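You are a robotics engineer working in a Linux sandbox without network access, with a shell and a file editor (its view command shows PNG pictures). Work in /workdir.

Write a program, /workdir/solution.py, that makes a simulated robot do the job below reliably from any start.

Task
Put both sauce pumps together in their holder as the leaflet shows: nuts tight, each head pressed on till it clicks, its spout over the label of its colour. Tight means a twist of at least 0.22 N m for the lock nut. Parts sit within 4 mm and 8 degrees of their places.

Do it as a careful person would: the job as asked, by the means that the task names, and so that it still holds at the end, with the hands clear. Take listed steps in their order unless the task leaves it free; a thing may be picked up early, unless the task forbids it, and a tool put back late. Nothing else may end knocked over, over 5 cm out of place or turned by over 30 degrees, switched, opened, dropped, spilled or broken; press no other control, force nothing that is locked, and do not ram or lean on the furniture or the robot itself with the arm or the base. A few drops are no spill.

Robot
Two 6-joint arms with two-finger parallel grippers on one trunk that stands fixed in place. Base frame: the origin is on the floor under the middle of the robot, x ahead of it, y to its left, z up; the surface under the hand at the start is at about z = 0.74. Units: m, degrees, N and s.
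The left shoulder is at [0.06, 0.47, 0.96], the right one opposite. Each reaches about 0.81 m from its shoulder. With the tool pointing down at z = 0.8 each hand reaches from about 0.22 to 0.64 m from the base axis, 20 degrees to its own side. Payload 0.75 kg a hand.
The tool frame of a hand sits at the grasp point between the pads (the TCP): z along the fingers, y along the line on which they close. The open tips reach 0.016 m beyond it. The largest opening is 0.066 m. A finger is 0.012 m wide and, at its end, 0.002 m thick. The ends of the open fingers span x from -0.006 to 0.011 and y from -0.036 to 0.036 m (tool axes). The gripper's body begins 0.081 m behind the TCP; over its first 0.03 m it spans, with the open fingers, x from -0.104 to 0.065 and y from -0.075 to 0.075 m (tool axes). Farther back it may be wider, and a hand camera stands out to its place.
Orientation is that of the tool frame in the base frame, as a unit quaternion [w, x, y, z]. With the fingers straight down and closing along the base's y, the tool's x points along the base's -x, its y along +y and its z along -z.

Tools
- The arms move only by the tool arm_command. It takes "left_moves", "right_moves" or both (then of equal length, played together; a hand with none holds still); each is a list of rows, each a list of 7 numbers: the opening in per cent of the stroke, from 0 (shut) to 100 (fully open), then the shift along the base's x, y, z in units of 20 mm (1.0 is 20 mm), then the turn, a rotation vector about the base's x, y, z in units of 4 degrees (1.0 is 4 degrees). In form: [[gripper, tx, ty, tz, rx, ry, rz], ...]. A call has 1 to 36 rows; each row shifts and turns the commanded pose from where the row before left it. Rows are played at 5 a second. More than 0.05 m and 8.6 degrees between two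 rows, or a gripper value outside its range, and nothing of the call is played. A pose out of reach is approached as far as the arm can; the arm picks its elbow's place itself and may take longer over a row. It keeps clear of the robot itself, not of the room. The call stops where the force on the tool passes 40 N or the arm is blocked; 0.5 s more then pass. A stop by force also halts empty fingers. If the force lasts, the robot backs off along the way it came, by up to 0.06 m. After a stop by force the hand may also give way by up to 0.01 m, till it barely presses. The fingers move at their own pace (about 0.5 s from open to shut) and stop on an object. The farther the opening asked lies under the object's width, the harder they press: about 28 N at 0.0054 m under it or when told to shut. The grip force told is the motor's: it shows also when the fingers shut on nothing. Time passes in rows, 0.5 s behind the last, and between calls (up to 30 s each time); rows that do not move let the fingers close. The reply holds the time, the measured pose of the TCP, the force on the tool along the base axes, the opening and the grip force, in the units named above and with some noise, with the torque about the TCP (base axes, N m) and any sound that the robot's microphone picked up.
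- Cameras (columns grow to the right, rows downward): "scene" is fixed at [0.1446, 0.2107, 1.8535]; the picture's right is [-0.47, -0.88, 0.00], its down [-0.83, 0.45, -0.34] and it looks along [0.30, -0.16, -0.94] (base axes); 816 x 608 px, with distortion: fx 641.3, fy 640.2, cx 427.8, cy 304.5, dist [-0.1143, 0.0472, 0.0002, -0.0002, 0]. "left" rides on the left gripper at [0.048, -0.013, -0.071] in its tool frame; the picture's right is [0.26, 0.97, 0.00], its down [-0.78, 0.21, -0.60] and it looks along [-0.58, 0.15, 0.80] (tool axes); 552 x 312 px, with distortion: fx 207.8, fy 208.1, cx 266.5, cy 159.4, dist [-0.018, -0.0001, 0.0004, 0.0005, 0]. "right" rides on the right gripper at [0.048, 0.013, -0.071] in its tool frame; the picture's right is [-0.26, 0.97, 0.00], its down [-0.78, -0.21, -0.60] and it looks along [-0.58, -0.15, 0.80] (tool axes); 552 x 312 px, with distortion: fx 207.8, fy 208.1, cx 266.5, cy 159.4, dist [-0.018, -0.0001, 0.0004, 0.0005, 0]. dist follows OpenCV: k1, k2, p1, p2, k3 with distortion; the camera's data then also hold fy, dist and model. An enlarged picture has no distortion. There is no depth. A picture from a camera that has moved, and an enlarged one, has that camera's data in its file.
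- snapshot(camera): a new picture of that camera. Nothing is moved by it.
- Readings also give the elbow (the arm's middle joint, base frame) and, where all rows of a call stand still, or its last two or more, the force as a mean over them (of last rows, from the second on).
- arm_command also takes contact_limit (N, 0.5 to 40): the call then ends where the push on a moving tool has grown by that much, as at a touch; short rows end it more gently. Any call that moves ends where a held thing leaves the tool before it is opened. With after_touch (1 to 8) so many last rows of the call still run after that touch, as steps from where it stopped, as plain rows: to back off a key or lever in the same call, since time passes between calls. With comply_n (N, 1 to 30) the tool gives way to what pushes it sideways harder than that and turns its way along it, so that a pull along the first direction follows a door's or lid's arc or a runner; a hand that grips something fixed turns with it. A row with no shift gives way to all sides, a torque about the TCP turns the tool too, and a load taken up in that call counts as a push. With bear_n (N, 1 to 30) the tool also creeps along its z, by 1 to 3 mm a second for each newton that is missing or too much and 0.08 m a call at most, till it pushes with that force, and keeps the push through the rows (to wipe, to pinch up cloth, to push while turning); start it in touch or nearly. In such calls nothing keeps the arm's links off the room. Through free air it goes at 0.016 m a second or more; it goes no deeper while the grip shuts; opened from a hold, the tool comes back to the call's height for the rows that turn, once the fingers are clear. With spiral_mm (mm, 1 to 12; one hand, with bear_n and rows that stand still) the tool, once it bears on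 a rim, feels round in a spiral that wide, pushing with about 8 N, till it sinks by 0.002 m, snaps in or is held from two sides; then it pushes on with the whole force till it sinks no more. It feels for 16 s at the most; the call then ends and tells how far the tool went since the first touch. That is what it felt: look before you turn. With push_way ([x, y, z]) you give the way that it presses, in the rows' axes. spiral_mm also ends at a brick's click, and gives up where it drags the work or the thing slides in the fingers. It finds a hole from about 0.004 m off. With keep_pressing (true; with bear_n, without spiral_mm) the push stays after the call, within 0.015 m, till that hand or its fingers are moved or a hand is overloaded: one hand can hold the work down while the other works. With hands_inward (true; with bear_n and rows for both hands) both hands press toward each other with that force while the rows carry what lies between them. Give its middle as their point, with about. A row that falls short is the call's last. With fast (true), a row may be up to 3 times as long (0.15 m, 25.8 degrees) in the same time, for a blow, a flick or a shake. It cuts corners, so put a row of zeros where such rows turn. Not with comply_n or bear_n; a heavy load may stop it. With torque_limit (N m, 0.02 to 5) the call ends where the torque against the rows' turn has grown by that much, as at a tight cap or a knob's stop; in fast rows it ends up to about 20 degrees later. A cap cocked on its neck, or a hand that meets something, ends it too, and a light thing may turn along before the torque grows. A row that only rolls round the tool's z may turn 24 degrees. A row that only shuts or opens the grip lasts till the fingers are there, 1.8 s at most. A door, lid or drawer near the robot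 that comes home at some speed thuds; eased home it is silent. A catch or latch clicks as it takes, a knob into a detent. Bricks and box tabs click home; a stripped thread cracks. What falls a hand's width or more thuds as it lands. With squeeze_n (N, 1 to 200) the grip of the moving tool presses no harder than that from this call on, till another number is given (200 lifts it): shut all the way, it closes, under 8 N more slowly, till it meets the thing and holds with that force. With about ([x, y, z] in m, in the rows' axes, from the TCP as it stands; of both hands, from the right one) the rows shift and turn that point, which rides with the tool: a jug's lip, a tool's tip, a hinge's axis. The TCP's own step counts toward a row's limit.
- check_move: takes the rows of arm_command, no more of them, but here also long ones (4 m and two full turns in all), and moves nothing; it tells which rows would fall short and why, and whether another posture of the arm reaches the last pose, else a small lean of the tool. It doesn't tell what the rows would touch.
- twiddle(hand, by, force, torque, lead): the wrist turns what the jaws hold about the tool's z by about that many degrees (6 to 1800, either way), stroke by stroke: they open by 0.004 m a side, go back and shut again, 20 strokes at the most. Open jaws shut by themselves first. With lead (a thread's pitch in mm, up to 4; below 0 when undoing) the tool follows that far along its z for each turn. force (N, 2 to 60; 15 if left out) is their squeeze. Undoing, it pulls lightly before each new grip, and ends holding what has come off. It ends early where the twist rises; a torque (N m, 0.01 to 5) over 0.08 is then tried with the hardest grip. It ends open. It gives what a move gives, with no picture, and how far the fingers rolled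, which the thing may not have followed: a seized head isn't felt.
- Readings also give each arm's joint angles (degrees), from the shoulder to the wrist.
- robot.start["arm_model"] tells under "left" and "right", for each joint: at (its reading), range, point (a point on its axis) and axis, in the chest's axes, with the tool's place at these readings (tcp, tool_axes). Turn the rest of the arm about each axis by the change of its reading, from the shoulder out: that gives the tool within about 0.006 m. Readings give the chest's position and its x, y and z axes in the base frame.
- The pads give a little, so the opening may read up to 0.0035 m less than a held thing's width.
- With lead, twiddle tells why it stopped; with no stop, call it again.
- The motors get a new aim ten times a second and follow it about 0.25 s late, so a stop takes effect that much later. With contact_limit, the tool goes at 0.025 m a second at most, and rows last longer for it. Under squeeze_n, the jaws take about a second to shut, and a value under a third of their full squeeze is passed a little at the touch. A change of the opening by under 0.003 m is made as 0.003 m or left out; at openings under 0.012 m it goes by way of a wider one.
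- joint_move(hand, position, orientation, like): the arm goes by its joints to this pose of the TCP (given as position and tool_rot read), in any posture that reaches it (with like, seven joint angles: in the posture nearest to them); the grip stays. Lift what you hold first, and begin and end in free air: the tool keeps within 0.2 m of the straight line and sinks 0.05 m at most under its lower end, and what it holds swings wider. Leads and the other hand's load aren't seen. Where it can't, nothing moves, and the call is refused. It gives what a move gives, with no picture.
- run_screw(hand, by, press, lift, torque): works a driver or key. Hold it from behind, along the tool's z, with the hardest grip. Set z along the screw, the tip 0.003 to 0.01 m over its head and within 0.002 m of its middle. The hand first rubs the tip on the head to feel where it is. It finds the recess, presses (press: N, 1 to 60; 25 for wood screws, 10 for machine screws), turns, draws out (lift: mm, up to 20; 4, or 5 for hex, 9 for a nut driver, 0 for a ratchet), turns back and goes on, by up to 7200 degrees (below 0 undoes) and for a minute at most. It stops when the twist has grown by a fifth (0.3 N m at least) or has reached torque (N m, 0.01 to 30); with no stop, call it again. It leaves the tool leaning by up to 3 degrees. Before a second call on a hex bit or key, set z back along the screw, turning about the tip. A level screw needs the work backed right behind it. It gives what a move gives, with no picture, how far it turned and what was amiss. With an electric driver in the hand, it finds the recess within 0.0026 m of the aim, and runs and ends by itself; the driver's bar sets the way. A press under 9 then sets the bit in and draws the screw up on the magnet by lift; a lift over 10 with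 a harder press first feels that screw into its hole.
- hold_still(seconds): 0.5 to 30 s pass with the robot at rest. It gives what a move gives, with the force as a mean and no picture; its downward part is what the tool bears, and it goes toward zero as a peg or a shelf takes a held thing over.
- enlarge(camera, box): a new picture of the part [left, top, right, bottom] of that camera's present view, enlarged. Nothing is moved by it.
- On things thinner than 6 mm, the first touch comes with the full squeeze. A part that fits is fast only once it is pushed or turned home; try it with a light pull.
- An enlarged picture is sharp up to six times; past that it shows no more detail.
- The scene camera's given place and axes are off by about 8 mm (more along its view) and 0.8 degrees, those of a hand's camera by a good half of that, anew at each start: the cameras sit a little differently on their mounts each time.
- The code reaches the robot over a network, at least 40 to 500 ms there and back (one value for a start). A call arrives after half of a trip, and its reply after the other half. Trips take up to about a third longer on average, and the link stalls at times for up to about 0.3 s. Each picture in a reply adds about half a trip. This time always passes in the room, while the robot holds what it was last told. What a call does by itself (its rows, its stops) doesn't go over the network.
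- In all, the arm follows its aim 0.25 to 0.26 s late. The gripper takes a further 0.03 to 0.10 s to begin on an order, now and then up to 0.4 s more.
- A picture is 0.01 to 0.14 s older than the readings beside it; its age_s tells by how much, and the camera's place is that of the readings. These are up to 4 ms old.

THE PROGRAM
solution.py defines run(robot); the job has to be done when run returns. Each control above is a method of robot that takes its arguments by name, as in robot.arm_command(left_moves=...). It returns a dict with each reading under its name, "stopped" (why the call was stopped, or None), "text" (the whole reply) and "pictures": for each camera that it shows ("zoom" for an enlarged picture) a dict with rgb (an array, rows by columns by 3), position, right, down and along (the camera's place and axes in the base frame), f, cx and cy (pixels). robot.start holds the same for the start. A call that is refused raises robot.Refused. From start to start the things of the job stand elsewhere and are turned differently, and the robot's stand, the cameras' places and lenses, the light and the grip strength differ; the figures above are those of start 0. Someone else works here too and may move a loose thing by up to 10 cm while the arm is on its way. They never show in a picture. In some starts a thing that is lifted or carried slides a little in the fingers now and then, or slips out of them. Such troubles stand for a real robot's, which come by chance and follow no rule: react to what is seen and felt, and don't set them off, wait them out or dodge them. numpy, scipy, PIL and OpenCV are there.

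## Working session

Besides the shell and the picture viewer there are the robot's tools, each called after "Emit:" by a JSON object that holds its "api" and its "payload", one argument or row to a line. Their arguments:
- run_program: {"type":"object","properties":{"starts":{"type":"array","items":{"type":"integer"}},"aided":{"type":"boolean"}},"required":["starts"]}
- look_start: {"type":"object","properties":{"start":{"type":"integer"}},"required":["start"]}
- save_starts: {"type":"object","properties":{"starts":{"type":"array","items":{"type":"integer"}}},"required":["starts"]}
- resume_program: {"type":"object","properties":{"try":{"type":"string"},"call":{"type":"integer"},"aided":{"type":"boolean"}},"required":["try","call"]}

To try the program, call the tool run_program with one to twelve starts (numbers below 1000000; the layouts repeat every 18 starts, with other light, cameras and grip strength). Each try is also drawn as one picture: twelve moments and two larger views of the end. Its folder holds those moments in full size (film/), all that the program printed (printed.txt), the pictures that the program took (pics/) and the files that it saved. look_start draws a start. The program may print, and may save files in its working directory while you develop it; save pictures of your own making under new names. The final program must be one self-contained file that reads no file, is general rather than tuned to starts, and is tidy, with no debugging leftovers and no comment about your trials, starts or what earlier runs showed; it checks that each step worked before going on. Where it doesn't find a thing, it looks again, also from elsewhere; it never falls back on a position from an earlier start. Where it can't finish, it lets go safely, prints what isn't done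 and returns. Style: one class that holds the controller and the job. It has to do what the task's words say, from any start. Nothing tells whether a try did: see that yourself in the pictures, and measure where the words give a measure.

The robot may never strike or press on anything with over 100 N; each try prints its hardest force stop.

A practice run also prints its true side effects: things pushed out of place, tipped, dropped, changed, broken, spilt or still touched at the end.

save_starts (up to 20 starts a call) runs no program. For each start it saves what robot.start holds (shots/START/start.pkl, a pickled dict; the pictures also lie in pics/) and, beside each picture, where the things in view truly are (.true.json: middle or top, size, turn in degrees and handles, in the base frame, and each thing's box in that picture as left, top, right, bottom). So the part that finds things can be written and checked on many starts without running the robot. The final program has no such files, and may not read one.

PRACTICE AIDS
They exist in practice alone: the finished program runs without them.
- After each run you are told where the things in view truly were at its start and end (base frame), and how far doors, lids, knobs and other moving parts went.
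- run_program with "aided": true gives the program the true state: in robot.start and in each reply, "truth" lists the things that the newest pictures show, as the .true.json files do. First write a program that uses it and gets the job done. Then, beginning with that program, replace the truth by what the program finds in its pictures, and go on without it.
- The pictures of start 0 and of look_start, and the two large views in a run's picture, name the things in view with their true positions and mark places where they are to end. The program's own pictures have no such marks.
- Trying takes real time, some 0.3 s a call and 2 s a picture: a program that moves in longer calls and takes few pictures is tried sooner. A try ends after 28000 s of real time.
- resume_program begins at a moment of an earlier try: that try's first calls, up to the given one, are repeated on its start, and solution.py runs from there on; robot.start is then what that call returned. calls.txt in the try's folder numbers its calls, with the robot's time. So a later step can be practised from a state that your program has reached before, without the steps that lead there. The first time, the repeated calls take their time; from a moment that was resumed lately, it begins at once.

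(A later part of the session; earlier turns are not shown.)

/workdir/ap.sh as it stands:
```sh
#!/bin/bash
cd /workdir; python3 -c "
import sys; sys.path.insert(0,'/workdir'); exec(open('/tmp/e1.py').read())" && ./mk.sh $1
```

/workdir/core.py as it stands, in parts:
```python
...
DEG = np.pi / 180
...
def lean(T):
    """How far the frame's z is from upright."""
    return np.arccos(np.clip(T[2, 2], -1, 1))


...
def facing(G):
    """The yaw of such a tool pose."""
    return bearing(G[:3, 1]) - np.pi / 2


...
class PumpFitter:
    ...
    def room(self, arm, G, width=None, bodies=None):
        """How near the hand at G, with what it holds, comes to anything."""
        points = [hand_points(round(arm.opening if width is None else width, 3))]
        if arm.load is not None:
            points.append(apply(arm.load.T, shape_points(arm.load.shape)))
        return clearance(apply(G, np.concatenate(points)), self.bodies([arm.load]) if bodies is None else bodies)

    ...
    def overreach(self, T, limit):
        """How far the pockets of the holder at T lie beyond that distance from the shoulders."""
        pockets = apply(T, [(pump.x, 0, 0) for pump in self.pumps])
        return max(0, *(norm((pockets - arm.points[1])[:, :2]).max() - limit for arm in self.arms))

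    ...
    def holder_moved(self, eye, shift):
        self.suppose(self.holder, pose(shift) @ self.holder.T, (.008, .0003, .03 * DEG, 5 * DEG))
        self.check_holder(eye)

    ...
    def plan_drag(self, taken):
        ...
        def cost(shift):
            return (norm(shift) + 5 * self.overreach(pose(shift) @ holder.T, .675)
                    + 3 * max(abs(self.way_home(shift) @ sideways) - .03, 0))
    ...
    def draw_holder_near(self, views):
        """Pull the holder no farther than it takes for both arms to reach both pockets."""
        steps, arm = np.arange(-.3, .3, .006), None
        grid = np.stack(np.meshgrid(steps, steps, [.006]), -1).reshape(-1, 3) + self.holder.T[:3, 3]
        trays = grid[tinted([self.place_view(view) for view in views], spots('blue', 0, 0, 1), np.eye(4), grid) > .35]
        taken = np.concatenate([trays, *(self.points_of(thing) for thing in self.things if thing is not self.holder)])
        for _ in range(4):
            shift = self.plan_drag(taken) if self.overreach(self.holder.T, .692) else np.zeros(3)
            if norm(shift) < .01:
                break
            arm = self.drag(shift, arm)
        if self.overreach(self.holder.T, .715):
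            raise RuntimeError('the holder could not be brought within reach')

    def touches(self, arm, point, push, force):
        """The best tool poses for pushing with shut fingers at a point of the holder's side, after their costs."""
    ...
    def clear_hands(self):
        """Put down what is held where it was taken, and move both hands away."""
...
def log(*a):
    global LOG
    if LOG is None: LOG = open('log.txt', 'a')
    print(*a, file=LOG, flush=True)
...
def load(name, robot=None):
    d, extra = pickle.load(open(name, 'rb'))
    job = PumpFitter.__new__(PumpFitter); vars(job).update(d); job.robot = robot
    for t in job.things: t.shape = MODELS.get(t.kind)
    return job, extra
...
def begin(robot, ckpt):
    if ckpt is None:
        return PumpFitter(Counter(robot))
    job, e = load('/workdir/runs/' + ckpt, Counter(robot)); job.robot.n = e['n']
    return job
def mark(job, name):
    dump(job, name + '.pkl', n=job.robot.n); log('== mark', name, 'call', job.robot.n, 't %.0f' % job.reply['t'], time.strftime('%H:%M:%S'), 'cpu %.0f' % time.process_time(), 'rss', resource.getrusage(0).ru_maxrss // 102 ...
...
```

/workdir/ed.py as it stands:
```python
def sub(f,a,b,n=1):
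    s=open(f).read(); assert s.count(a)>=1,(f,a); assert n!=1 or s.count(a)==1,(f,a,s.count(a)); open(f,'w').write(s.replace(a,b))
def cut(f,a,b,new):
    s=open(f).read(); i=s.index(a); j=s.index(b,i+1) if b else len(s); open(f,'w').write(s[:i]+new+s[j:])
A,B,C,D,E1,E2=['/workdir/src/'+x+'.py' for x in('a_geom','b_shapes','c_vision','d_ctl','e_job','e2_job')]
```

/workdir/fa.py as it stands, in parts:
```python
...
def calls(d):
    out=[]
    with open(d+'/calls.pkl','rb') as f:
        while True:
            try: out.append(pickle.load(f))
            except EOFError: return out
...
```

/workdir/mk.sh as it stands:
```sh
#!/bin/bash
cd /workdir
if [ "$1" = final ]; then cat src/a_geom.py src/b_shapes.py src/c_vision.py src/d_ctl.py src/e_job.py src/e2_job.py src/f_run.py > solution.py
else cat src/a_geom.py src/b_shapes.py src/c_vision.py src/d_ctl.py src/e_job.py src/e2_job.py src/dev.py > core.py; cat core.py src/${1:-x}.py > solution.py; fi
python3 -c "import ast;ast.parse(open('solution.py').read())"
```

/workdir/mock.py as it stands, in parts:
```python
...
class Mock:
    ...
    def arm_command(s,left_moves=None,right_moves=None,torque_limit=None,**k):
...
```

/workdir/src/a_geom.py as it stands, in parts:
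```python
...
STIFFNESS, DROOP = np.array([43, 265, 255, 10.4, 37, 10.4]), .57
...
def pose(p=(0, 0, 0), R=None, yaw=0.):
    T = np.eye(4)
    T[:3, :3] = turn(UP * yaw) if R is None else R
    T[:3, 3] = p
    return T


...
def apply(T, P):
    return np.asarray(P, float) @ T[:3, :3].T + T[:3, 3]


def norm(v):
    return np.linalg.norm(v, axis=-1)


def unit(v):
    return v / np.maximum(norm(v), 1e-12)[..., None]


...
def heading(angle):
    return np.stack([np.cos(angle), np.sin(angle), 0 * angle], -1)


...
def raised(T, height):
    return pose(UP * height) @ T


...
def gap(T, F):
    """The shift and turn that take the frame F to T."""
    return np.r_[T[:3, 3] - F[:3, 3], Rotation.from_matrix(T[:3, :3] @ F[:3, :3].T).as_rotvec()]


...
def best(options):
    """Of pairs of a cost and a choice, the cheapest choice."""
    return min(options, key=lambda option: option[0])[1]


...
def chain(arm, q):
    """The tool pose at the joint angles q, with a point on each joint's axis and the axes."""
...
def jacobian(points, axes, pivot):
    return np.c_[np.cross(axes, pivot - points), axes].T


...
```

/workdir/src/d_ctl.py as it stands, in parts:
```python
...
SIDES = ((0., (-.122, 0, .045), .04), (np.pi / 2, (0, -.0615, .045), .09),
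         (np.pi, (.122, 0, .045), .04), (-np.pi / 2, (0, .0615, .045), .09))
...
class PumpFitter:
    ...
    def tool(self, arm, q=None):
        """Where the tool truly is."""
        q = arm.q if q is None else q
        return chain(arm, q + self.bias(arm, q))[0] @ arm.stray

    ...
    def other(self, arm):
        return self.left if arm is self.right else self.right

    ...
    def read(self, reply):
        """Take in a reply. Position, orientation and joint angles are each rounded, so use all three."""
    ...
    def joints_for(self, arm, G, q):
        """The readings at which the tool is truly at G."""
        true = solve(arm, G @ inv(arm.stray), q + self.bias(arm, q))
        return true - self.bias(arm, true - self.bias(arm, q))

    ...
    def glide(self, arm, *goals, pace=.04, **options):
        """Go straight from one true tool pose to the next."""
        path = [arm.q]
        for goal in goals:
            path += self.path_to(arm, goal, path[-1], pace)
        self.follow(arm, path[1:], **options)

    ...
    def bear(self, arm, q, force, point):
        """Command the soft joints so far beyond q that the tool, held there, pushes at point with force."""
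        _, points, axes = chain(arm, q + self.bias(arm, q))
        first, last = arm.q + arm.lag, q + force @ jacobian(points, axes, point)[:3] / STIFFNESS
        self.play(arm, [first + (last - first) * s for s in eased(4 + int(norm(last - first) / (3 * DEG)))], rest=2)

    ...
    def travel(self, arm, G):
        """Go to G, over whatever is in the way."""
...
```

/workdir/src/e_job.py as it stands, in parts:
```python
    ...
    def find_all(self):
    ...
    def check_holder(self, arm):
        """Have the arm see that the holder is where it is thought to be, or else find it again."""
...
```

```bash
cd /workdir && cat > /tmp/e1.py <<'EOF'
from ed import *
sub(E2, "self.overreach(pose(shift) @ holder.T, .675)", "self.overreach(pose(shift) @ holder.T, .685)")
sub(E2, "self.overreach(self.holder.T, .692) else", "self.overreach(self.holder.T, .694) else")
sub(E2, "self.overreach(self.holder.T, .715):", "self.overreach(self.holder.T, .71):")
EOF
cat > src/bn.py <<'EOF'
def run(robot):
    job = begin(robot, None)
    try:
        views = job.find_all()
        mark(job, 'surveyed')
        job.draw_holder_near(views)
        mark(job, 'found')
        T = job.holder.T
        inward, middle, span = max(SIDES, key=lambda s: (T[:3, :3] @ heading(s[0]))[0])
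        way = T[:3, :3] @ heading(inward)
        opts = []
        for arm in job.arms:
            G = job.touches(arm, apply(T, middle), .05 * way, 3)[0][1][1]
            q = job.joints_for(arm, G, arm.q)
            J = jacobian(*chain(arm, q)[1:], G[:3, 3])[:3]
            lead = J @ (way @ J / STIFFNESS)
            log(arm.name, 'lead per N', lead * 1000)
            opts.append((-norm(lead), (arm, G, lead)))
        arm, G, lead = best(opts)
        job.check_holder(arm)
        arm.opening = 0
        job.travel(arm, G)
        job.bear(arm, job.joints_for(arm, pose(.012 * way) @ G, arm.q), 2 * way, G[:3, 3])
        start = job.tool(arm)
        pw = unit(lead * [1, 1, 0])
        for F in (8, 12, 16, 20, 20):
            r = job.robot.arm_command(**{arm.name + '_moves': [[0, *(way * .05).tolist(), 0, 0, 0]] * 10}, bear_n=float(F * (pw @ way)), push_way=pw.tolist(), keep_pressing=True)
            job.read(r)
            log('bear_n', F, gap(job.tool(arm), start) * S, r[arm.name + '_force'], r['text'][:400].split('t:')[0])
            if gap(job.tool(arm), start)[:3] @ way > .04: break
        arm.lag = np.zeros(6)
        job.glide(arm, raised(pose(-.04 * way) @ job.tool(arm), .05))
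        job.holder_moved(job.other(arm), np.zeros(3))
        log('pushed', gap(job.holder.T, T) * S)
        job.clear_hands()
    except Exception:
        log(traceback.format_exc())
    mark(job, 'end')
EOF
./ap.sh bn && echo ok
```

```text
ok
```

Emit:
{"api": "run_program", "payload": {
  "starts": [213,215,209,210],
  "aided": true
}}

```text
start 213: the program ran to its end; ended at 193 s after 87 calls; force stops 0; side effects: none; picture: runs/033_start213/film.png
truly, at the start (base frame, m): sauce pump holder middle [0.496, 0.062, 0.787], turned 84.0 degrees; square sauce jar middle [0.55, 0.437, 0.8], turned -90.0 degrees; jar cover middle [0.399, 0.446, 0.76], turned -159.0 degrees; pump barrel middle [0.585, -0.141, 0.808], turned -90.0 degrees; pump plunger middle [0.616, -0.292, 0.795], turned 86.0 degrees; return spring middle [0.51, -0.141, 0.775], turned -90.0 degrees; valve ball middle [0.44, -0.141, 0.753], turned -90.0 degrees; portion collar middle [0.365, -0.141, 0.752], turned -90.0 degrees; square sauce jar middle [0.528, 0.327, 0.8], turned 179.0 degrees; jar cover middle [0.4, 0.301, 0.76], turned -90.0 degrees; pump barrel middle [0.585, -0.206, 0.808], turned -90.0 degrees; pump plunger middle [0.591, -0.421, 0.79], turned 158.0 degrees; return spring middle [0.51, -0.206, 0.775], turned -90.0 degrees; valve ball middle [0.44, -0.206, 0.753], turned -90.0 degrees; portion collar middle [0.365, -0.206, 0.752], turned -90.0 degrees; lock nut middle [0.5, -0.263, 0.757], turned -90.0 degrees
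truly, at the end (base frame, m): sauce pump holder middle [0.451, 0.052, 0.787], turned 80.0 degrees; square sauce jar middle [0.55, 0.437, 0.8], turned -90.0 degrees; jar cover middle [0.399, 0.446, 0.76], turned -159.0 degrees; pump barrel middle [0.585, -0.141, 0.808], turned -90.0 degrees; pump plunger middle [0.616, -0.292, 0.795], turned 86.0 degrees; return spring middle [0.51, -0.141, 0.775], turned -90.0 degrees; valve ball middle [0.44, -0.141, 0.753], turned -90.0 degrees; portion collar middle [0.365, -0.141, 0.752], turned -90.0 degrees; square sauce jar middle [0.528, 0.327, 0.8], turned 179.0 degrees; jar cover middle [0.4, 0.301, 0.76], turned -90.0 degrees; pump barrel middle [0.585, -0.206, 0.808], turned -90.0 degrees; pump plunger middle [0.591, -0.421, 0.79], turned 158.0 degrees; return spring middle [0.51, -0.206, 0.775], turned -90.0 degrees; valve ball middle [0.44, -0.206, 0.753], turned -90.0 degrees; portion collar middle [0.365, -0.206, 0.752], turned -90.0 degrees; lock nut middle [0.5, -0.263, 0.757], turned -90.0 degrees

start 215: the program ran to its end; ended at 165 s after 73 calls; force stops 1, the hardest at 56 N; side effects: none; picture: runs/033_start215/film.png
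truly, at the start (base frame, m): sauce pump holder middle [0.48, 0.096, 0.787], turned 6.0 degrees; square sauce jar middle [0.59, 0.49, 0.8], turned 171.0 degrees; jar cover middle [0.392, 0.478, 0.76], turned 107.0 degrees; pump barrel middle [0.574, -0.143, 0.808], turned -91.0 degrees; pump plunger middle [0.571, -0.278, 0.795], turned -91.0 degrees; return spring middle [0.499, -0.141, 0.775], turned -91.0 degrees; valve ball middle [0.429, -0.139, 0.753], turned -91.0 degrees; portion collar middle [0.354, -0.138, 0.752], turned -91.0 degrees; square sauce jar middle [0.532, 0.328, 0.8], turned -26.0 degrees; jar cover middle [0.402, 0.336, 0.76], turned -91.0 degrees; pump barrel middle [0.573, -0.208, 0.808], turned -91.0 degrees; pump plunger middle [0.577, -0.371, 0.795], turned 110.0 degrees; return spring middle [0.498, -0.206, 0.775], turned -91.0 degrees; valve ball middle [0.428, -0.204, 0.753], turned -91.0 degrees; portion collar middle [0.353, -0.203, 0.752], turned -91.0 degrees; lock nut middle [0.486, -0.263, 0.757], turned -91.0 degrees
truly, at the end (base frame, m): sauce pump holder middle [0.388, 0.061, 0.787], turned 7.0 degrees; square sauce jar middle [0.59, 0.49, 0.8], turned 171.0 degrees; jar cover middle [0.392, 0.478, 0.76], turned 107.0 degrees; pump barrel middle [0.574, -0.143, 0.808], turned -91.0 degrees; pump plunger middle [0.571, -0.278, 0.795], turned -91.0 degrees; return spring middle [0.499, -0.141, 0.775], turned -91.0 degrees; valve ball middle [0.429, -0.139, 0.753], turned -91.0 degrees; portion collar middle [0.354, -0.138, 0.752], turned -91.0 degrees; square sauce jar middle [0.532, 0.328, 0.8], turned -26.0 degrees; jar cover middle [0.402, 0.336, 0.76], turned -91.0 degrees; pump barrel middle [0.573, -0.208,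 0.808], turned -91.0 degrees; pump plunger middle [0.577, -0.371, 0.795], turned 110.0 degrees; return spring middle [0.498, -0.206, 0.775], turned -91.0 degrees; valve ball middle [0.428, -0.204, 0.753], turned -91.0 degrees; portion collar middle [0.353, -0.203, 0.752], turned -91.0 degrees; lock nut middle [0.486, -0.263, 0.757], turned -91.0 degrees

start 209: the program ran to its end; ended at 248 s after 107 calls; force stops 0; side effects: none; picture: runs/033_start209/film.png
truly, at the start (base frame, m): sauce pump holder middle [0.502, 0.069, 0.787], turned -88.0 degrees; square sauce jar middle [0.506, 0.494, 0.8], turned 54.0 degrees; jar cover middle [0.377, 0.458, 0.76], turned -94.0 degrees; pump barrel middle [0.585, -0.141, 0.808], turned -90.0 degrees; pump plunger middle [0.556, -0.284, 0.795], turned 41.0 degrees; return spring middle [0.51, -0.141, 0.775], turned -90.0 degrees; valve ball middle [0.44, -0.141, 0.753], turned -90.0 degrees; portion collar middle [0.365, -0.141, 0.752], turned -90.0 degrees; square sauce jar middle [0.586, 0.35, 0.8], turned -133.0 degrees; jar cover middle [0.42, 0.341, 0.76], turned -85.0 degrees; pump barrel middle [0.585, -0.206, 0.808], turned -90.0 degrees; pump plunger middle [0.611, -0.415, 0.79], turned -63.0 degrees; return spring middle [0.51, -0.206, 0.775], turned -90.0 degrees; valve ball middle [0.44, -0.206, 0.753], turned -90.0 degrees; portion collar middle [0.365, -0.206, 0.752], turned -90.0 degrees; lock nut middle [0.5, -0.263, 0.757], turned -90.0 degrees
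truly, at the end (base frame, m): sauce pump holder middle [0.431, 0.055, 0.787], turned -94.0 degrees; square sauce jar middle [0.506, 0.494, 0.8], turned 54.0 degrees; jar cover middle [0.377, 0.458, 0.76], turned -94.0 degrees; pump barrel middle [0.585, -0.141, 0.808], turned -90.0 degrees; pump plunger middle [0.556, -0.284, 0.795], turned 41.0 degrees; return spring middle [0.51, -0.141, 0.775], turned -90.0 degrees; valve ball middle [0.44, -0.141, 0.753], turned -90.0 degrees; portion collar middle [0.365, -0.141, 0.752], turned -90.0 degrees; square sauce jar middle [0.586, 0.35, 0.8], turned -133.0 degrees; jar cover middle [0.42, 0.341, 0.76], turned -85.0 degrees; pump barrel middle [0.585, -0.206, 0.808], turned -90.0 degrees; pump plunger middle [0.611, -0.415, 0.79], turned -63.0 degrees; return spring middle [0.51, -0.206, 0.775], turned -90.0 degrees; valve ball middle [0.44, -0.206, 0.753], turned -90.0 degrees; portion collar middle [0.365, -0.206, 0.752], turned -90.0 degrees; lock nut middle [0.5, -0.263, 0.757], turned -90.0 degrees

start 210: the program ran to its end; ended at 199 s after 86 calls; force stops 0; side effects: none; picture: runs/033_start210/film.png
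truly, at the start (base frame, m): sauce pump holder middle [0.483, 0.066, 0.787], turned 24.0 degrees; square sauce jar middle [0.54, 0.449, 0.8], turned -85.0 degrees; jar cover middle [0.391, 0.434, 0.76], turned -85.0 degrees; pump barrel middle [0.535, -0.141, 0.808], turned -90.0 degrees; pump plunger middle [0.52, -0.315, 0.795], turned 79.0 degrees; return spring middle [0.46, -0.141, 0.775], turned -90.0 degrees; valve ball middle [0.39, -0.141, 0.753], turned -90.0 degrees; portion collar middle [0.315, -0.141, 0.752], turned -90.0 degrees; square sauce jar middle [0.57, 0.344, 0.8], turned 1.0 degrees; jar cover middle [0.404, 0.299, 0.76], turned -85.0 degrees; pump barrel middle [0.535, -0.206, 0.808], turned -90.0 degrees; pump plunger middle [0.561, -0.368, 0.795], turned 163.0 degrees; return spring middle [0.46, -0.206, 0.775], turned -90.0 degrees; valve ball middle [0.39, -0.206, 0.753], turned -90.0 degrees; portion collar middle [0.315, -0.206, 0.752], turned -90.0 degrees; lock nut middle [0.45, -0.263, 0.757], turned -90.0 degrees
truly, at the end (base frame, m): sauce pump holder middle [0.445, 0.056, 0.787], turned 25.0 degrees; square sauce jar middle [0.54, 0.449, 0.8], turned -85.0 degrees; jar cover middle [0.391, 0.434, 0.76], turned -85.0 degrees; pump barrel middle [0.535, -0.141, 0.808], turned -90.0 degrees; pump plunger middle [0.52, -0.315, 0.795], turned 79.0 degrees; return spring middle [0.46, -0.141, 0.775], turned -90.0 degrees; valve ball middle [0.39, -0.141, 0.753], turned -90.0 degrees; portion collar middle [0.315, -0.141, 0.752], turned -90.0 degrees; square sauce jar middle [0.57, 0.344, 0.8], turned 1.0 degrees; jar cover middle [0.404, 0.299, 0.76], turned -85.0 degrees; pump barrel middle [0.535, -0.206, 0.808], turned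 -90.0 degrees; pump plunger middle [0.561, -0.368, 0.795], turned 163.0 degrees; return spring middle [0.46, -0.206, 0.775], turned -90.0 degrees; valve ball middle [0.39, -0.206, 0.753], turned -90.0 degrees; portion collar middle [0.315, -0.206, 0.752], turned -90.0 degrees; lock nut middle [0.45, -0.263, 0.757], turned -90.0 degrees
```

```bash
cd /workdir && for s in 213 215 209 210; do echo "=== $s"; sed -n '/mark surveyed/,$p' runs/033_start$s/log.txt | cut -c1-230 | awk '/shove/{n++; if(n%3!=1) next} {print}' | head -42; done
```

```text
=== 213
== mark surveyed call 40 t 62 10:04:12 cpu 27 rss 269
drag [-64. -16.   0.] right [-42.29  54.    91.28] 3.0457624628026694
   look 42 r holder 0.89 n156 s2.6 [-0.   0.2  0.1  0.   0.   0.1] T[-4 -5 -1 y-1 t0 z0.740]
   shove 2.0 4.0 [-3.1  -2.41  0.37  0.52 -0.05 -0.43] [14.0, 11.6, -7.0] [ 1.65 -1.41  0.58  0.76  0.56  0.88]
   shove 3.8 8.2 [-9.65 -5.1   0.58  0.92  0.42 -0.85] [14.4, 7.5, -8.6] [ 2.87 -1.88  0.16  1.39  0.69  1.32]
   shove 5.6 12.1 [-16.85  -5.56   0.96   1.62   1.2   -1.39] [13.0, 5.7, -9.6] [ 3.99 -2.44 -0.03  1.3   0.86  1.81]
   shove 7.3 15.4 [-29.37  -3.78   1.66   2.05   2.56  -1.99] [16.6, 5.8, -9.8] [ 4.6  -3.06  0.31  1.45  0.48  1.03]
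   shove 8.2 16.0 [-52.07  -4.63   2.77   2.04   3.21  -2.19] [15.0, 6.6, -12.3] [ 4.53 -3.01  0.42  1.26  0.49  0.19]
   look 67 l holder 0.94 n257 s1.3 [ 4.6 -4.7  0.   0.   0.  -3.8] T[-6 -3 -1 y-1 t0 z0.740]
dragged [-64.23  -6.85   0.  ] [-59.65 -11.38   0.08   0.01   0.    -3.71] T[-6 -3 -1 y-1 t0 z0.740] 0.09020288324472958
== mark found call 67 t 143 10:05:35 cpu 28 rss 269
left lead per N [3.96 1.8  0.75]
right lead per N [ 7.65 -3.95  0.27]
   look 70 r holder 0.93 n281 s1.7 [-1.2  1.9  0.  -0.   0.  -0.2] T[-5 -4 -1 y-1 t0 z0.740]
bear_n 8 [ 0.79  2.94  0.94  0.06 -0.08  0.62] [-13.1, -5.9, 1.4] 
bear_n 12 [ 1.98  7.6   1.71  0.06 -0.04  2.15] [-16.8, -8.5, 4.1] 
bear_n 16 [ 7.8  12.09  2.48 -0.07 -0.34  4.04] [-19.6, -6.1, 4.9] 
STOP 76 stopped in row 7 (right hand): the arm was blocked (hand on something outside); the commanded pose is now the measured one [] 0.066 0.0
bear_n 20 [15.88 12.12  3.97 -0.35 -0.72  5.04] [-1.6, -2.4, 0.8] 
bear_n 20 [16.   18.24  3.53 -0.53 -0.   10.15] [-16.7, -7.1, 4.9] 
   look 81 l holder 0.95 n252 s2.1 [15.8 -0.8  0.   0.   0.  -0.3] T[-3 -3 -1 y-0 t0 z0.740]
pushed [14.61  1.08  0.06 -0.    0.   -0.41]
== mark end call 87 t 193 10:06:21 cpu 29 rss 269
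=== 215
== mark surveyed call 40 t 66 10:04:17 cpu 27 rss 267
drag [-88. -40.   0.] right [-114.5   -27.29   91.28] 0.03616464810323028
      moved holder (0.89, 3.6)
   look 42 r holder 0.90 n194 s2.4 [-1.   0.6  0.2 -0.2  0.   0.3] T[-5 -2 -1 y-0 t0 z0.740]
   shove 2.0 4.0 [-2.23 -2.36  0.59  0.74 -0.34  0.12] [12.0, 12.3, -7.1] [ 1.57 -1.65  0.99  1.03  0.51  1.42]
   shove 3.7 7.8 [-7.73 -7.58  1.22  1.35  0.05  0.44] [13.4, 9.2, -10.8] [ 2.99 -2.    0.44  1.24  0.5   3.14]
   shove 5.6 10.8 [-15.69  -9.16   2.04   1.48   1.16  -0.04] [13.3, 7.0, -9.5] [ 3.93 -2.49  0.65  1.95  0.19  2.56]
   shove 7.1 12.7 [-29.07 -10.68   3.07   1.77   2.01  -0.59] [16.7, 10.1, -10.2] [ 4.4  -2.69  0.61  1.98  0.5   2.02]
   shove 7.9 13.4 [-54.12 -16.7    4.16   1.97   2.54  -0.54] [14.1, 8.1, -12.2] [ 4.23 -2.35 -0.04  1.    0.94  2.27]
   shove 7.6 12.5 [-86.73 -30.21   5.95   1.4    1.76   0.55] [12.8, 7.8, -11.1] [ 3.78 -2.09  0.56  1.19  0.28  2.32]
   look 69 l holder 0.93 n265 s1.2 [ 2.4 -5.4  0.1  0.   0.   0.5] T[-7 2 -1 y0 t0 z0.740]
dragged [-92.88 -33.5    0.  ] [-91.49 -38.36   0.29  -0.2    0.03   0.77] T[-7 2 -1 y0 t0 z0.740] 0.08530122655580519
== mark found call 69 t 153 10:05:44 cpu 29 rss 267
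left lead per N [5.77 1.96 0.7 ]
right lead per N [ 8.86 -2.15  1.24]
   look 72 r holder 0.87 n367 s2.5 [-0.7  3.5  0.  -0.   0.   0.1] T[-6 -2 -1 y0 t0 z0.740]
STOP 73 stopped in row 16 (right hand): the force on the tool passed its limit at 56 N (the readings are from after the stop); the commanded pose is now the measured one [] 0.066 0.0
Traceback (most recent call last):
  File "solution.py", line 2015, in run
    job.travel(arm, G)
    ~~~~~~~~~~^^^^^^^^
  File "solution.py", line 1113, in travel
    raise RuntimeError(f'the {arm.name} arm was stopped on its way')
RuntimeError: the right arm was stopped on its way

== mark end call 73 t 165 10:05:54 cpu 29 rss 267
=== 209
== mark surveyed call 40 t 65 10:04:17 cpu 29 rss 266
drag [-96. -24.   0.] right [ 42.29 -54.    91.28] 5.13121851139123
   look 42 r holder 0.96 n192 s1.9 [ 0.  0.  0.  0. -0.  0.] T[2 -3 -0 y-0 t0 z0.740]
   shove 2.0 4.0 [-2.59 -1.71  0.19  1.09  0.21 -0.64] [14.8, 11.5, -6.4] [ 1.66 -1.81  1.14  0.95  0.58  0.66]
   shove 3.8 8.5 [-7.91 -3.54  0.44  2.39  1.02 -1.27] [18.9, 10.8, -5.9] [ 3.07 -2.53  0.65  1.2   1.09  1.66]
   shove 5.9 12.6 [-12.27  -3.25   0.71   3.17   2.52  -1.8 ] [21.4, 7.9, -6.1] [ 4.4  -3.37  0.78  1.84  0.77  1.58]
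   shove 7.8 16.0 [-18.69  -2.08   1.16   4.36   3.6   -2.54] [23.7, 9.7, -9.1] [ 5.51 -3.96  0.5   1.56  1.3   2.03]
   shove 9.1 16.0 [-39.38   0.84   1.9    4.51   4.95  -2.87] [24.3, 10.9, -7.0] [ 5.45 -4.07  0.91  0.69  1.2   1.04]
   shove 9.5 16.0 [-67.7   -2.65   2.64   3.78   5.17  -3.19] [21.9, 11.1, -8.5] [ 5.03 -3.71  0.79  0.75  1.33 -0.06]
   shove 9.2 16.0 [-100.77  -10.17    3.52    3.04    5.09   -2.9 ] [17.4, 7.6, -12.8] [ 4.63 -3.54  1.06  0.69  0.74 -0.44]
   look 72 l holder 0.88 n336 s2.1 [ 6.1 -8.4 -0.   0.  -0.  -6.8] T[-1 0 -0 y-1 t0 z0.740]
dragged [-100.77  -10.17    0.  ] [-94.67 -18.57  -0.01   0.    -0.01  -6.75] T[-1 0 -0 y-1 t0 z0.740] 0.09544914737097276
drag [-8. -8.  0.] right [ 61.69 -54.    91.63] 2.560077587108908
   look 75 r holder 0.95 n232 s1.8 [-1.5  2.4  0.   0.   0.  -0. ] T[0 -2 -0 y-1 t0 z0.740]
   look 87 l holder 0.91 n332 s1.1 [ 1.3 -2.3 -0.  -0.  -0.  -0.1] T[-0 -0 -0 y-1 t0 z0.740]
dragged [-4.49 -4.85  0.  ] [-99.42 -23.35  -0.01   0.    -0.01  -6.85] T[-0 -0 -0 y-1 t0 z0.740] 0.08890965874450729
== mark found call 87 t 198 10:06:23 cpu 31 rss 269
left lead per N [4.64 2.26 0.86]
right lead per N [ 7.02 -3.85  0.33]
   look 90 r holder 0.96 n334 s1.6 [-0.7  2.   0.  -0.  -0.  -0. ] T[0 -2 -0 y-0 t0 z0.740]
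bear_n 8 [-0.5   0.25 -0.45 -0.3   0.39  0.87] [-13.6, -7.0, 3.0] 
bear_n 12 [ 1.96  4.84  2.47 -0.1   0.34  1.94] [-17.8, -10.2, 3.9] 
bear_n 16 [11.65  8.89  5.02 -0.04  0.04  3.87] [-17.9, -5.0, 4.2] 
bear_n 20 [29.95  9.73  7.48  0.18 -0.17  5.04] [-19.2, -5.9, 5.6] 
STOP 97 stopped in row 3 (right hand): the arm was blocked (hand on something outside); the commanded pose is now the measured one [] 0.0661 0.0
bear_n 20 [30.47 10.2   7.88  0.34 -0.16  4.94] [2.4, 1.5, -0.2] 
   look 101 l holder 0.92 n339 s3.9 [29.6  2.  -0.  -0.   0.   0.5] T[2 -1 -0 y-0 t0 z0.740]
pushed [28.91  4.03  0.   -0.   -0.    0.51]
== mark end call 107 t 248 10:07:12 cpu 32 rss 269
=== 210
== mark surveyed call 40 t 67 10:04:16 cpu 27 rss 267
drag [-72. -16.   0.] left [ 0.    1.69 91.63] 2.7452264241137962
   look 42 l holder 0.95 n109 s2.3 [ 0.5 -0.4 -0.  -0.  -0.  -0.1] T[-3 -1 -0 y0 t0 z0.740]
   shove 2.0 4.0 [-0.55  0.27  0.27 -0.52 -0.35  0.26] [13.8, -5.9, -9.4] [ 2.17 -1.49  0.73  0.68  0.55  1.44]
   shove 4.3 8.4 [-2.27  0.41  0.49 -1.11  0.11  0.64] [15.7, -2.2, -11.6] [ 3.81 -1.9   0.28  1.35  0.67  1.99]
   shove 6.0 12.3 [-14.5   -6.37   1.48  -1.98   1.43   1.61] [11.8, 2.3, -11.8] [ 4.54 -2.39  0.3   1.35  0.19  1.23]
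   shove 6.5 14.6 [-40.55 -16.72   2.84  -2.39   1.6    1.73] [14.1, -0.4, -12.1] [ 4.31 -2.58  0.25  1.16  0.19  0.97]
   shove 6.6 15.3 [-69.92 -24.65   4.47  -2.58   1.57   1.74] [12.7, -1.3, -13.8] [ 4.18 -2.42  0.08  0.6   0.2   1.14]
   look 66 r holder 0.91 n376 s1.3 [0.5 2.2 0.  0.  0.  2.4] T[-4 -4 -0 y1 t0 z0.740]
dragged [-69.92 -24.65   0.  ] [-68.98 -22.81   0.02  -0.     0.     2.36] T[-4 -4 -0 y1 t0 z0.740] 0.09251684476793465
== mark found call 66 t 147 10:05:33 cpu 28 rss 267
left lead per N [7.18 3.04 0.84]
right lead per N [ 5.14 -0.94  1.07]
   look 69 l holder 0.97 n219 s1.7 [-0.2 -2.1  0.   0.   0.  -0. ] T[-4 -2 -0 y1 t0 z0.740]
bear_n 8 [ 1.56 -2.29 -2.32 -0.18  0.49 -2.09] [-8.2, -9.1, -3.0] 
bear_n 12 [ 3.14 -5.19 -3.2  -0.32  0.76 -4.04] [-12.2, -9.4, -2.3] 
STOP 74 stopped in row 6 (left hand): the arm was blocked (hand on something outside); the commanded pose is now the measured one [] 0.0 0.0659
bear_n 16 [ 3.4  -5.76 -3.3  -0.3   1.13 -5.02] [-0.1, 1.6, -0.7] 
bear_n 20 [  5.61 -12.86  -6.28  -1.2    1.59  -9.46] [-17.0, -4.6, 4.0] 
bear_n 20 [ 35.81  -5.24  -3.21  -1.31   1.62 -10.43] [-16.0, -4.1, 1.1] 
      moved holder (0.87, 4.4)
   look 80 r holder 0.87 n357 s3.1 [29.4 15.1  0.1  0.   0.  -1.1] T[-2 -2 -0 y-0 t0 z0.740]
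pushed [29.28 13.03  0.09  0.    0.02 -1.1 ]
== mark end call 86 t 199 10:06:20 cpu 29 rss 267
```

```bash
cd /workdir && cat > t1.py <<'EOF'
import fa, numpy as np
from core import *
c=fa.calls('runs/033_start215')
for x in c[-4:]:
    n,k,kw,r,fn=x
    print(n,fn[-4:],r['right_position'],r['right_force'],r['right_joint angles'],r['right_elbow'],r['text'][:200].split('t:')[0])
    if 'right_moves' in kw: print(np.cumsum(np.array(kw['right_moves'])[:,1:4],0)*20)
job,_=load('runs/033_start215/end.pkl')
G=job.tool(job.right); print(G[:3,3],facing(G)/DEG,180-lean(G)/DEG, job.room(job.right,G))
print(job.holder.T)
EOF
python3 t1.py; ls runs/033_start215/film
```

```text
68 ['travel', 'glide', 'follow', 'play'] [0.3328, -0.4025, 1.0329] [2.0, 0.3, 0.4] [17.0, -20.1, 0.0, 116.3, -4.4, 75.4, 14.9] [0.015, -0.484, 1.262] 
70 ['travel', 'glide', 'follow', 'play'] [0.3328, -0.4025, 1.0331] [0.5, -0.2, 1.0] [16.9, -20.1, 0.0, 116.2, -4.4, 75.4, 14.9] [0.015, -0.484, 1.262] 
71 ['travel', 'glide', 'follow', 'play'] [0.2979, -0.0794, 0.9241] [0.5, 0.8, -1.0] [58.5, 7.6, 0.0, 113.0, 0.7, 29.1, -4.3] [0.112, -0.3859, 1.2489] 
[[  -2.19    6.7    -0.44]
 [  -2.28   22.42  -11.69]
 [  -4.63   45.66  -19.56]
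 [  -7.7    75.08  -29.49]
 [ -10.58  107.9   -40.78]
 [ -14.56  144.46  -52.99]
 [ -16.9   185.28  -60.89]
 [ -21.15  221.86  -72.94]
 [ -25.1   255.67  -84.07]
 [ -28.48  284.97  -93.71]
 [ -31.11  308.04 -101.29]
 [ -32.79  323.16 -106.26]
 [ -33.39  328.59 -108.04]
 [ -33.39  328.59 -108.04]
 [ -33.39  328.59 -108.04]
 [ -33.13  325.42 -104.88]]
73 ['travel', 'glide', 'follow', 'play'] [0.2547, 0.0749, 0.8501] [0.0, 0.5, -0.7] [77.6, 46.3, 0.0, 61.3, -23.7, 65.1, 76.9] [0.116, -0.2181, 1.124] 
[[  -1.98    4.92   -5.57]
 [  -4.92   14.67   -8.53]
 [  -9.19   29.13  -12.99]
 [ -14.28   46.88  -18.51]
 [ -19.72   66.55  -24.61]
 [ -25.18   86.82  -30.87]
 [ -30.4   106.35  -36.89]
 [ -36.22  123.96  -42.75]
 [ -40.11  138.08  -47.15]
 [ -42.74  147.52  -50.1 ]
 [ -43.7   150.96  -51.18]
 [ -43.17  149.66  -66.37]
 [ -40.    148.27  -92.18]
 [ -40.42  148.21 -117.97]
 [ -40.61  148.18 -129.69]
 [ -40.61  148.18 -129.69]
 [ -40.61  148.18 -129.69]
 [ -42.    152.16 -118.69]]
[0.26 0.07 0.85] 6.714066244382841 22.024452542664733 0.0026292922118621165
[[ 0.99 -0.12  0.    0.39]
 [ 0.12  0.99  0.    0.09]
 [-0.   -0.    1.    0.74]
 [ 0.    0.    0.    1.  ]]
00_0s.png
01_13s.png
02_26s.png
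03_33s.png
04_47s.png
05_58s.png
06_97s.png
07_109s.png
08_124s.png
09_132s.png
10_149s.png
11_165s.png
```

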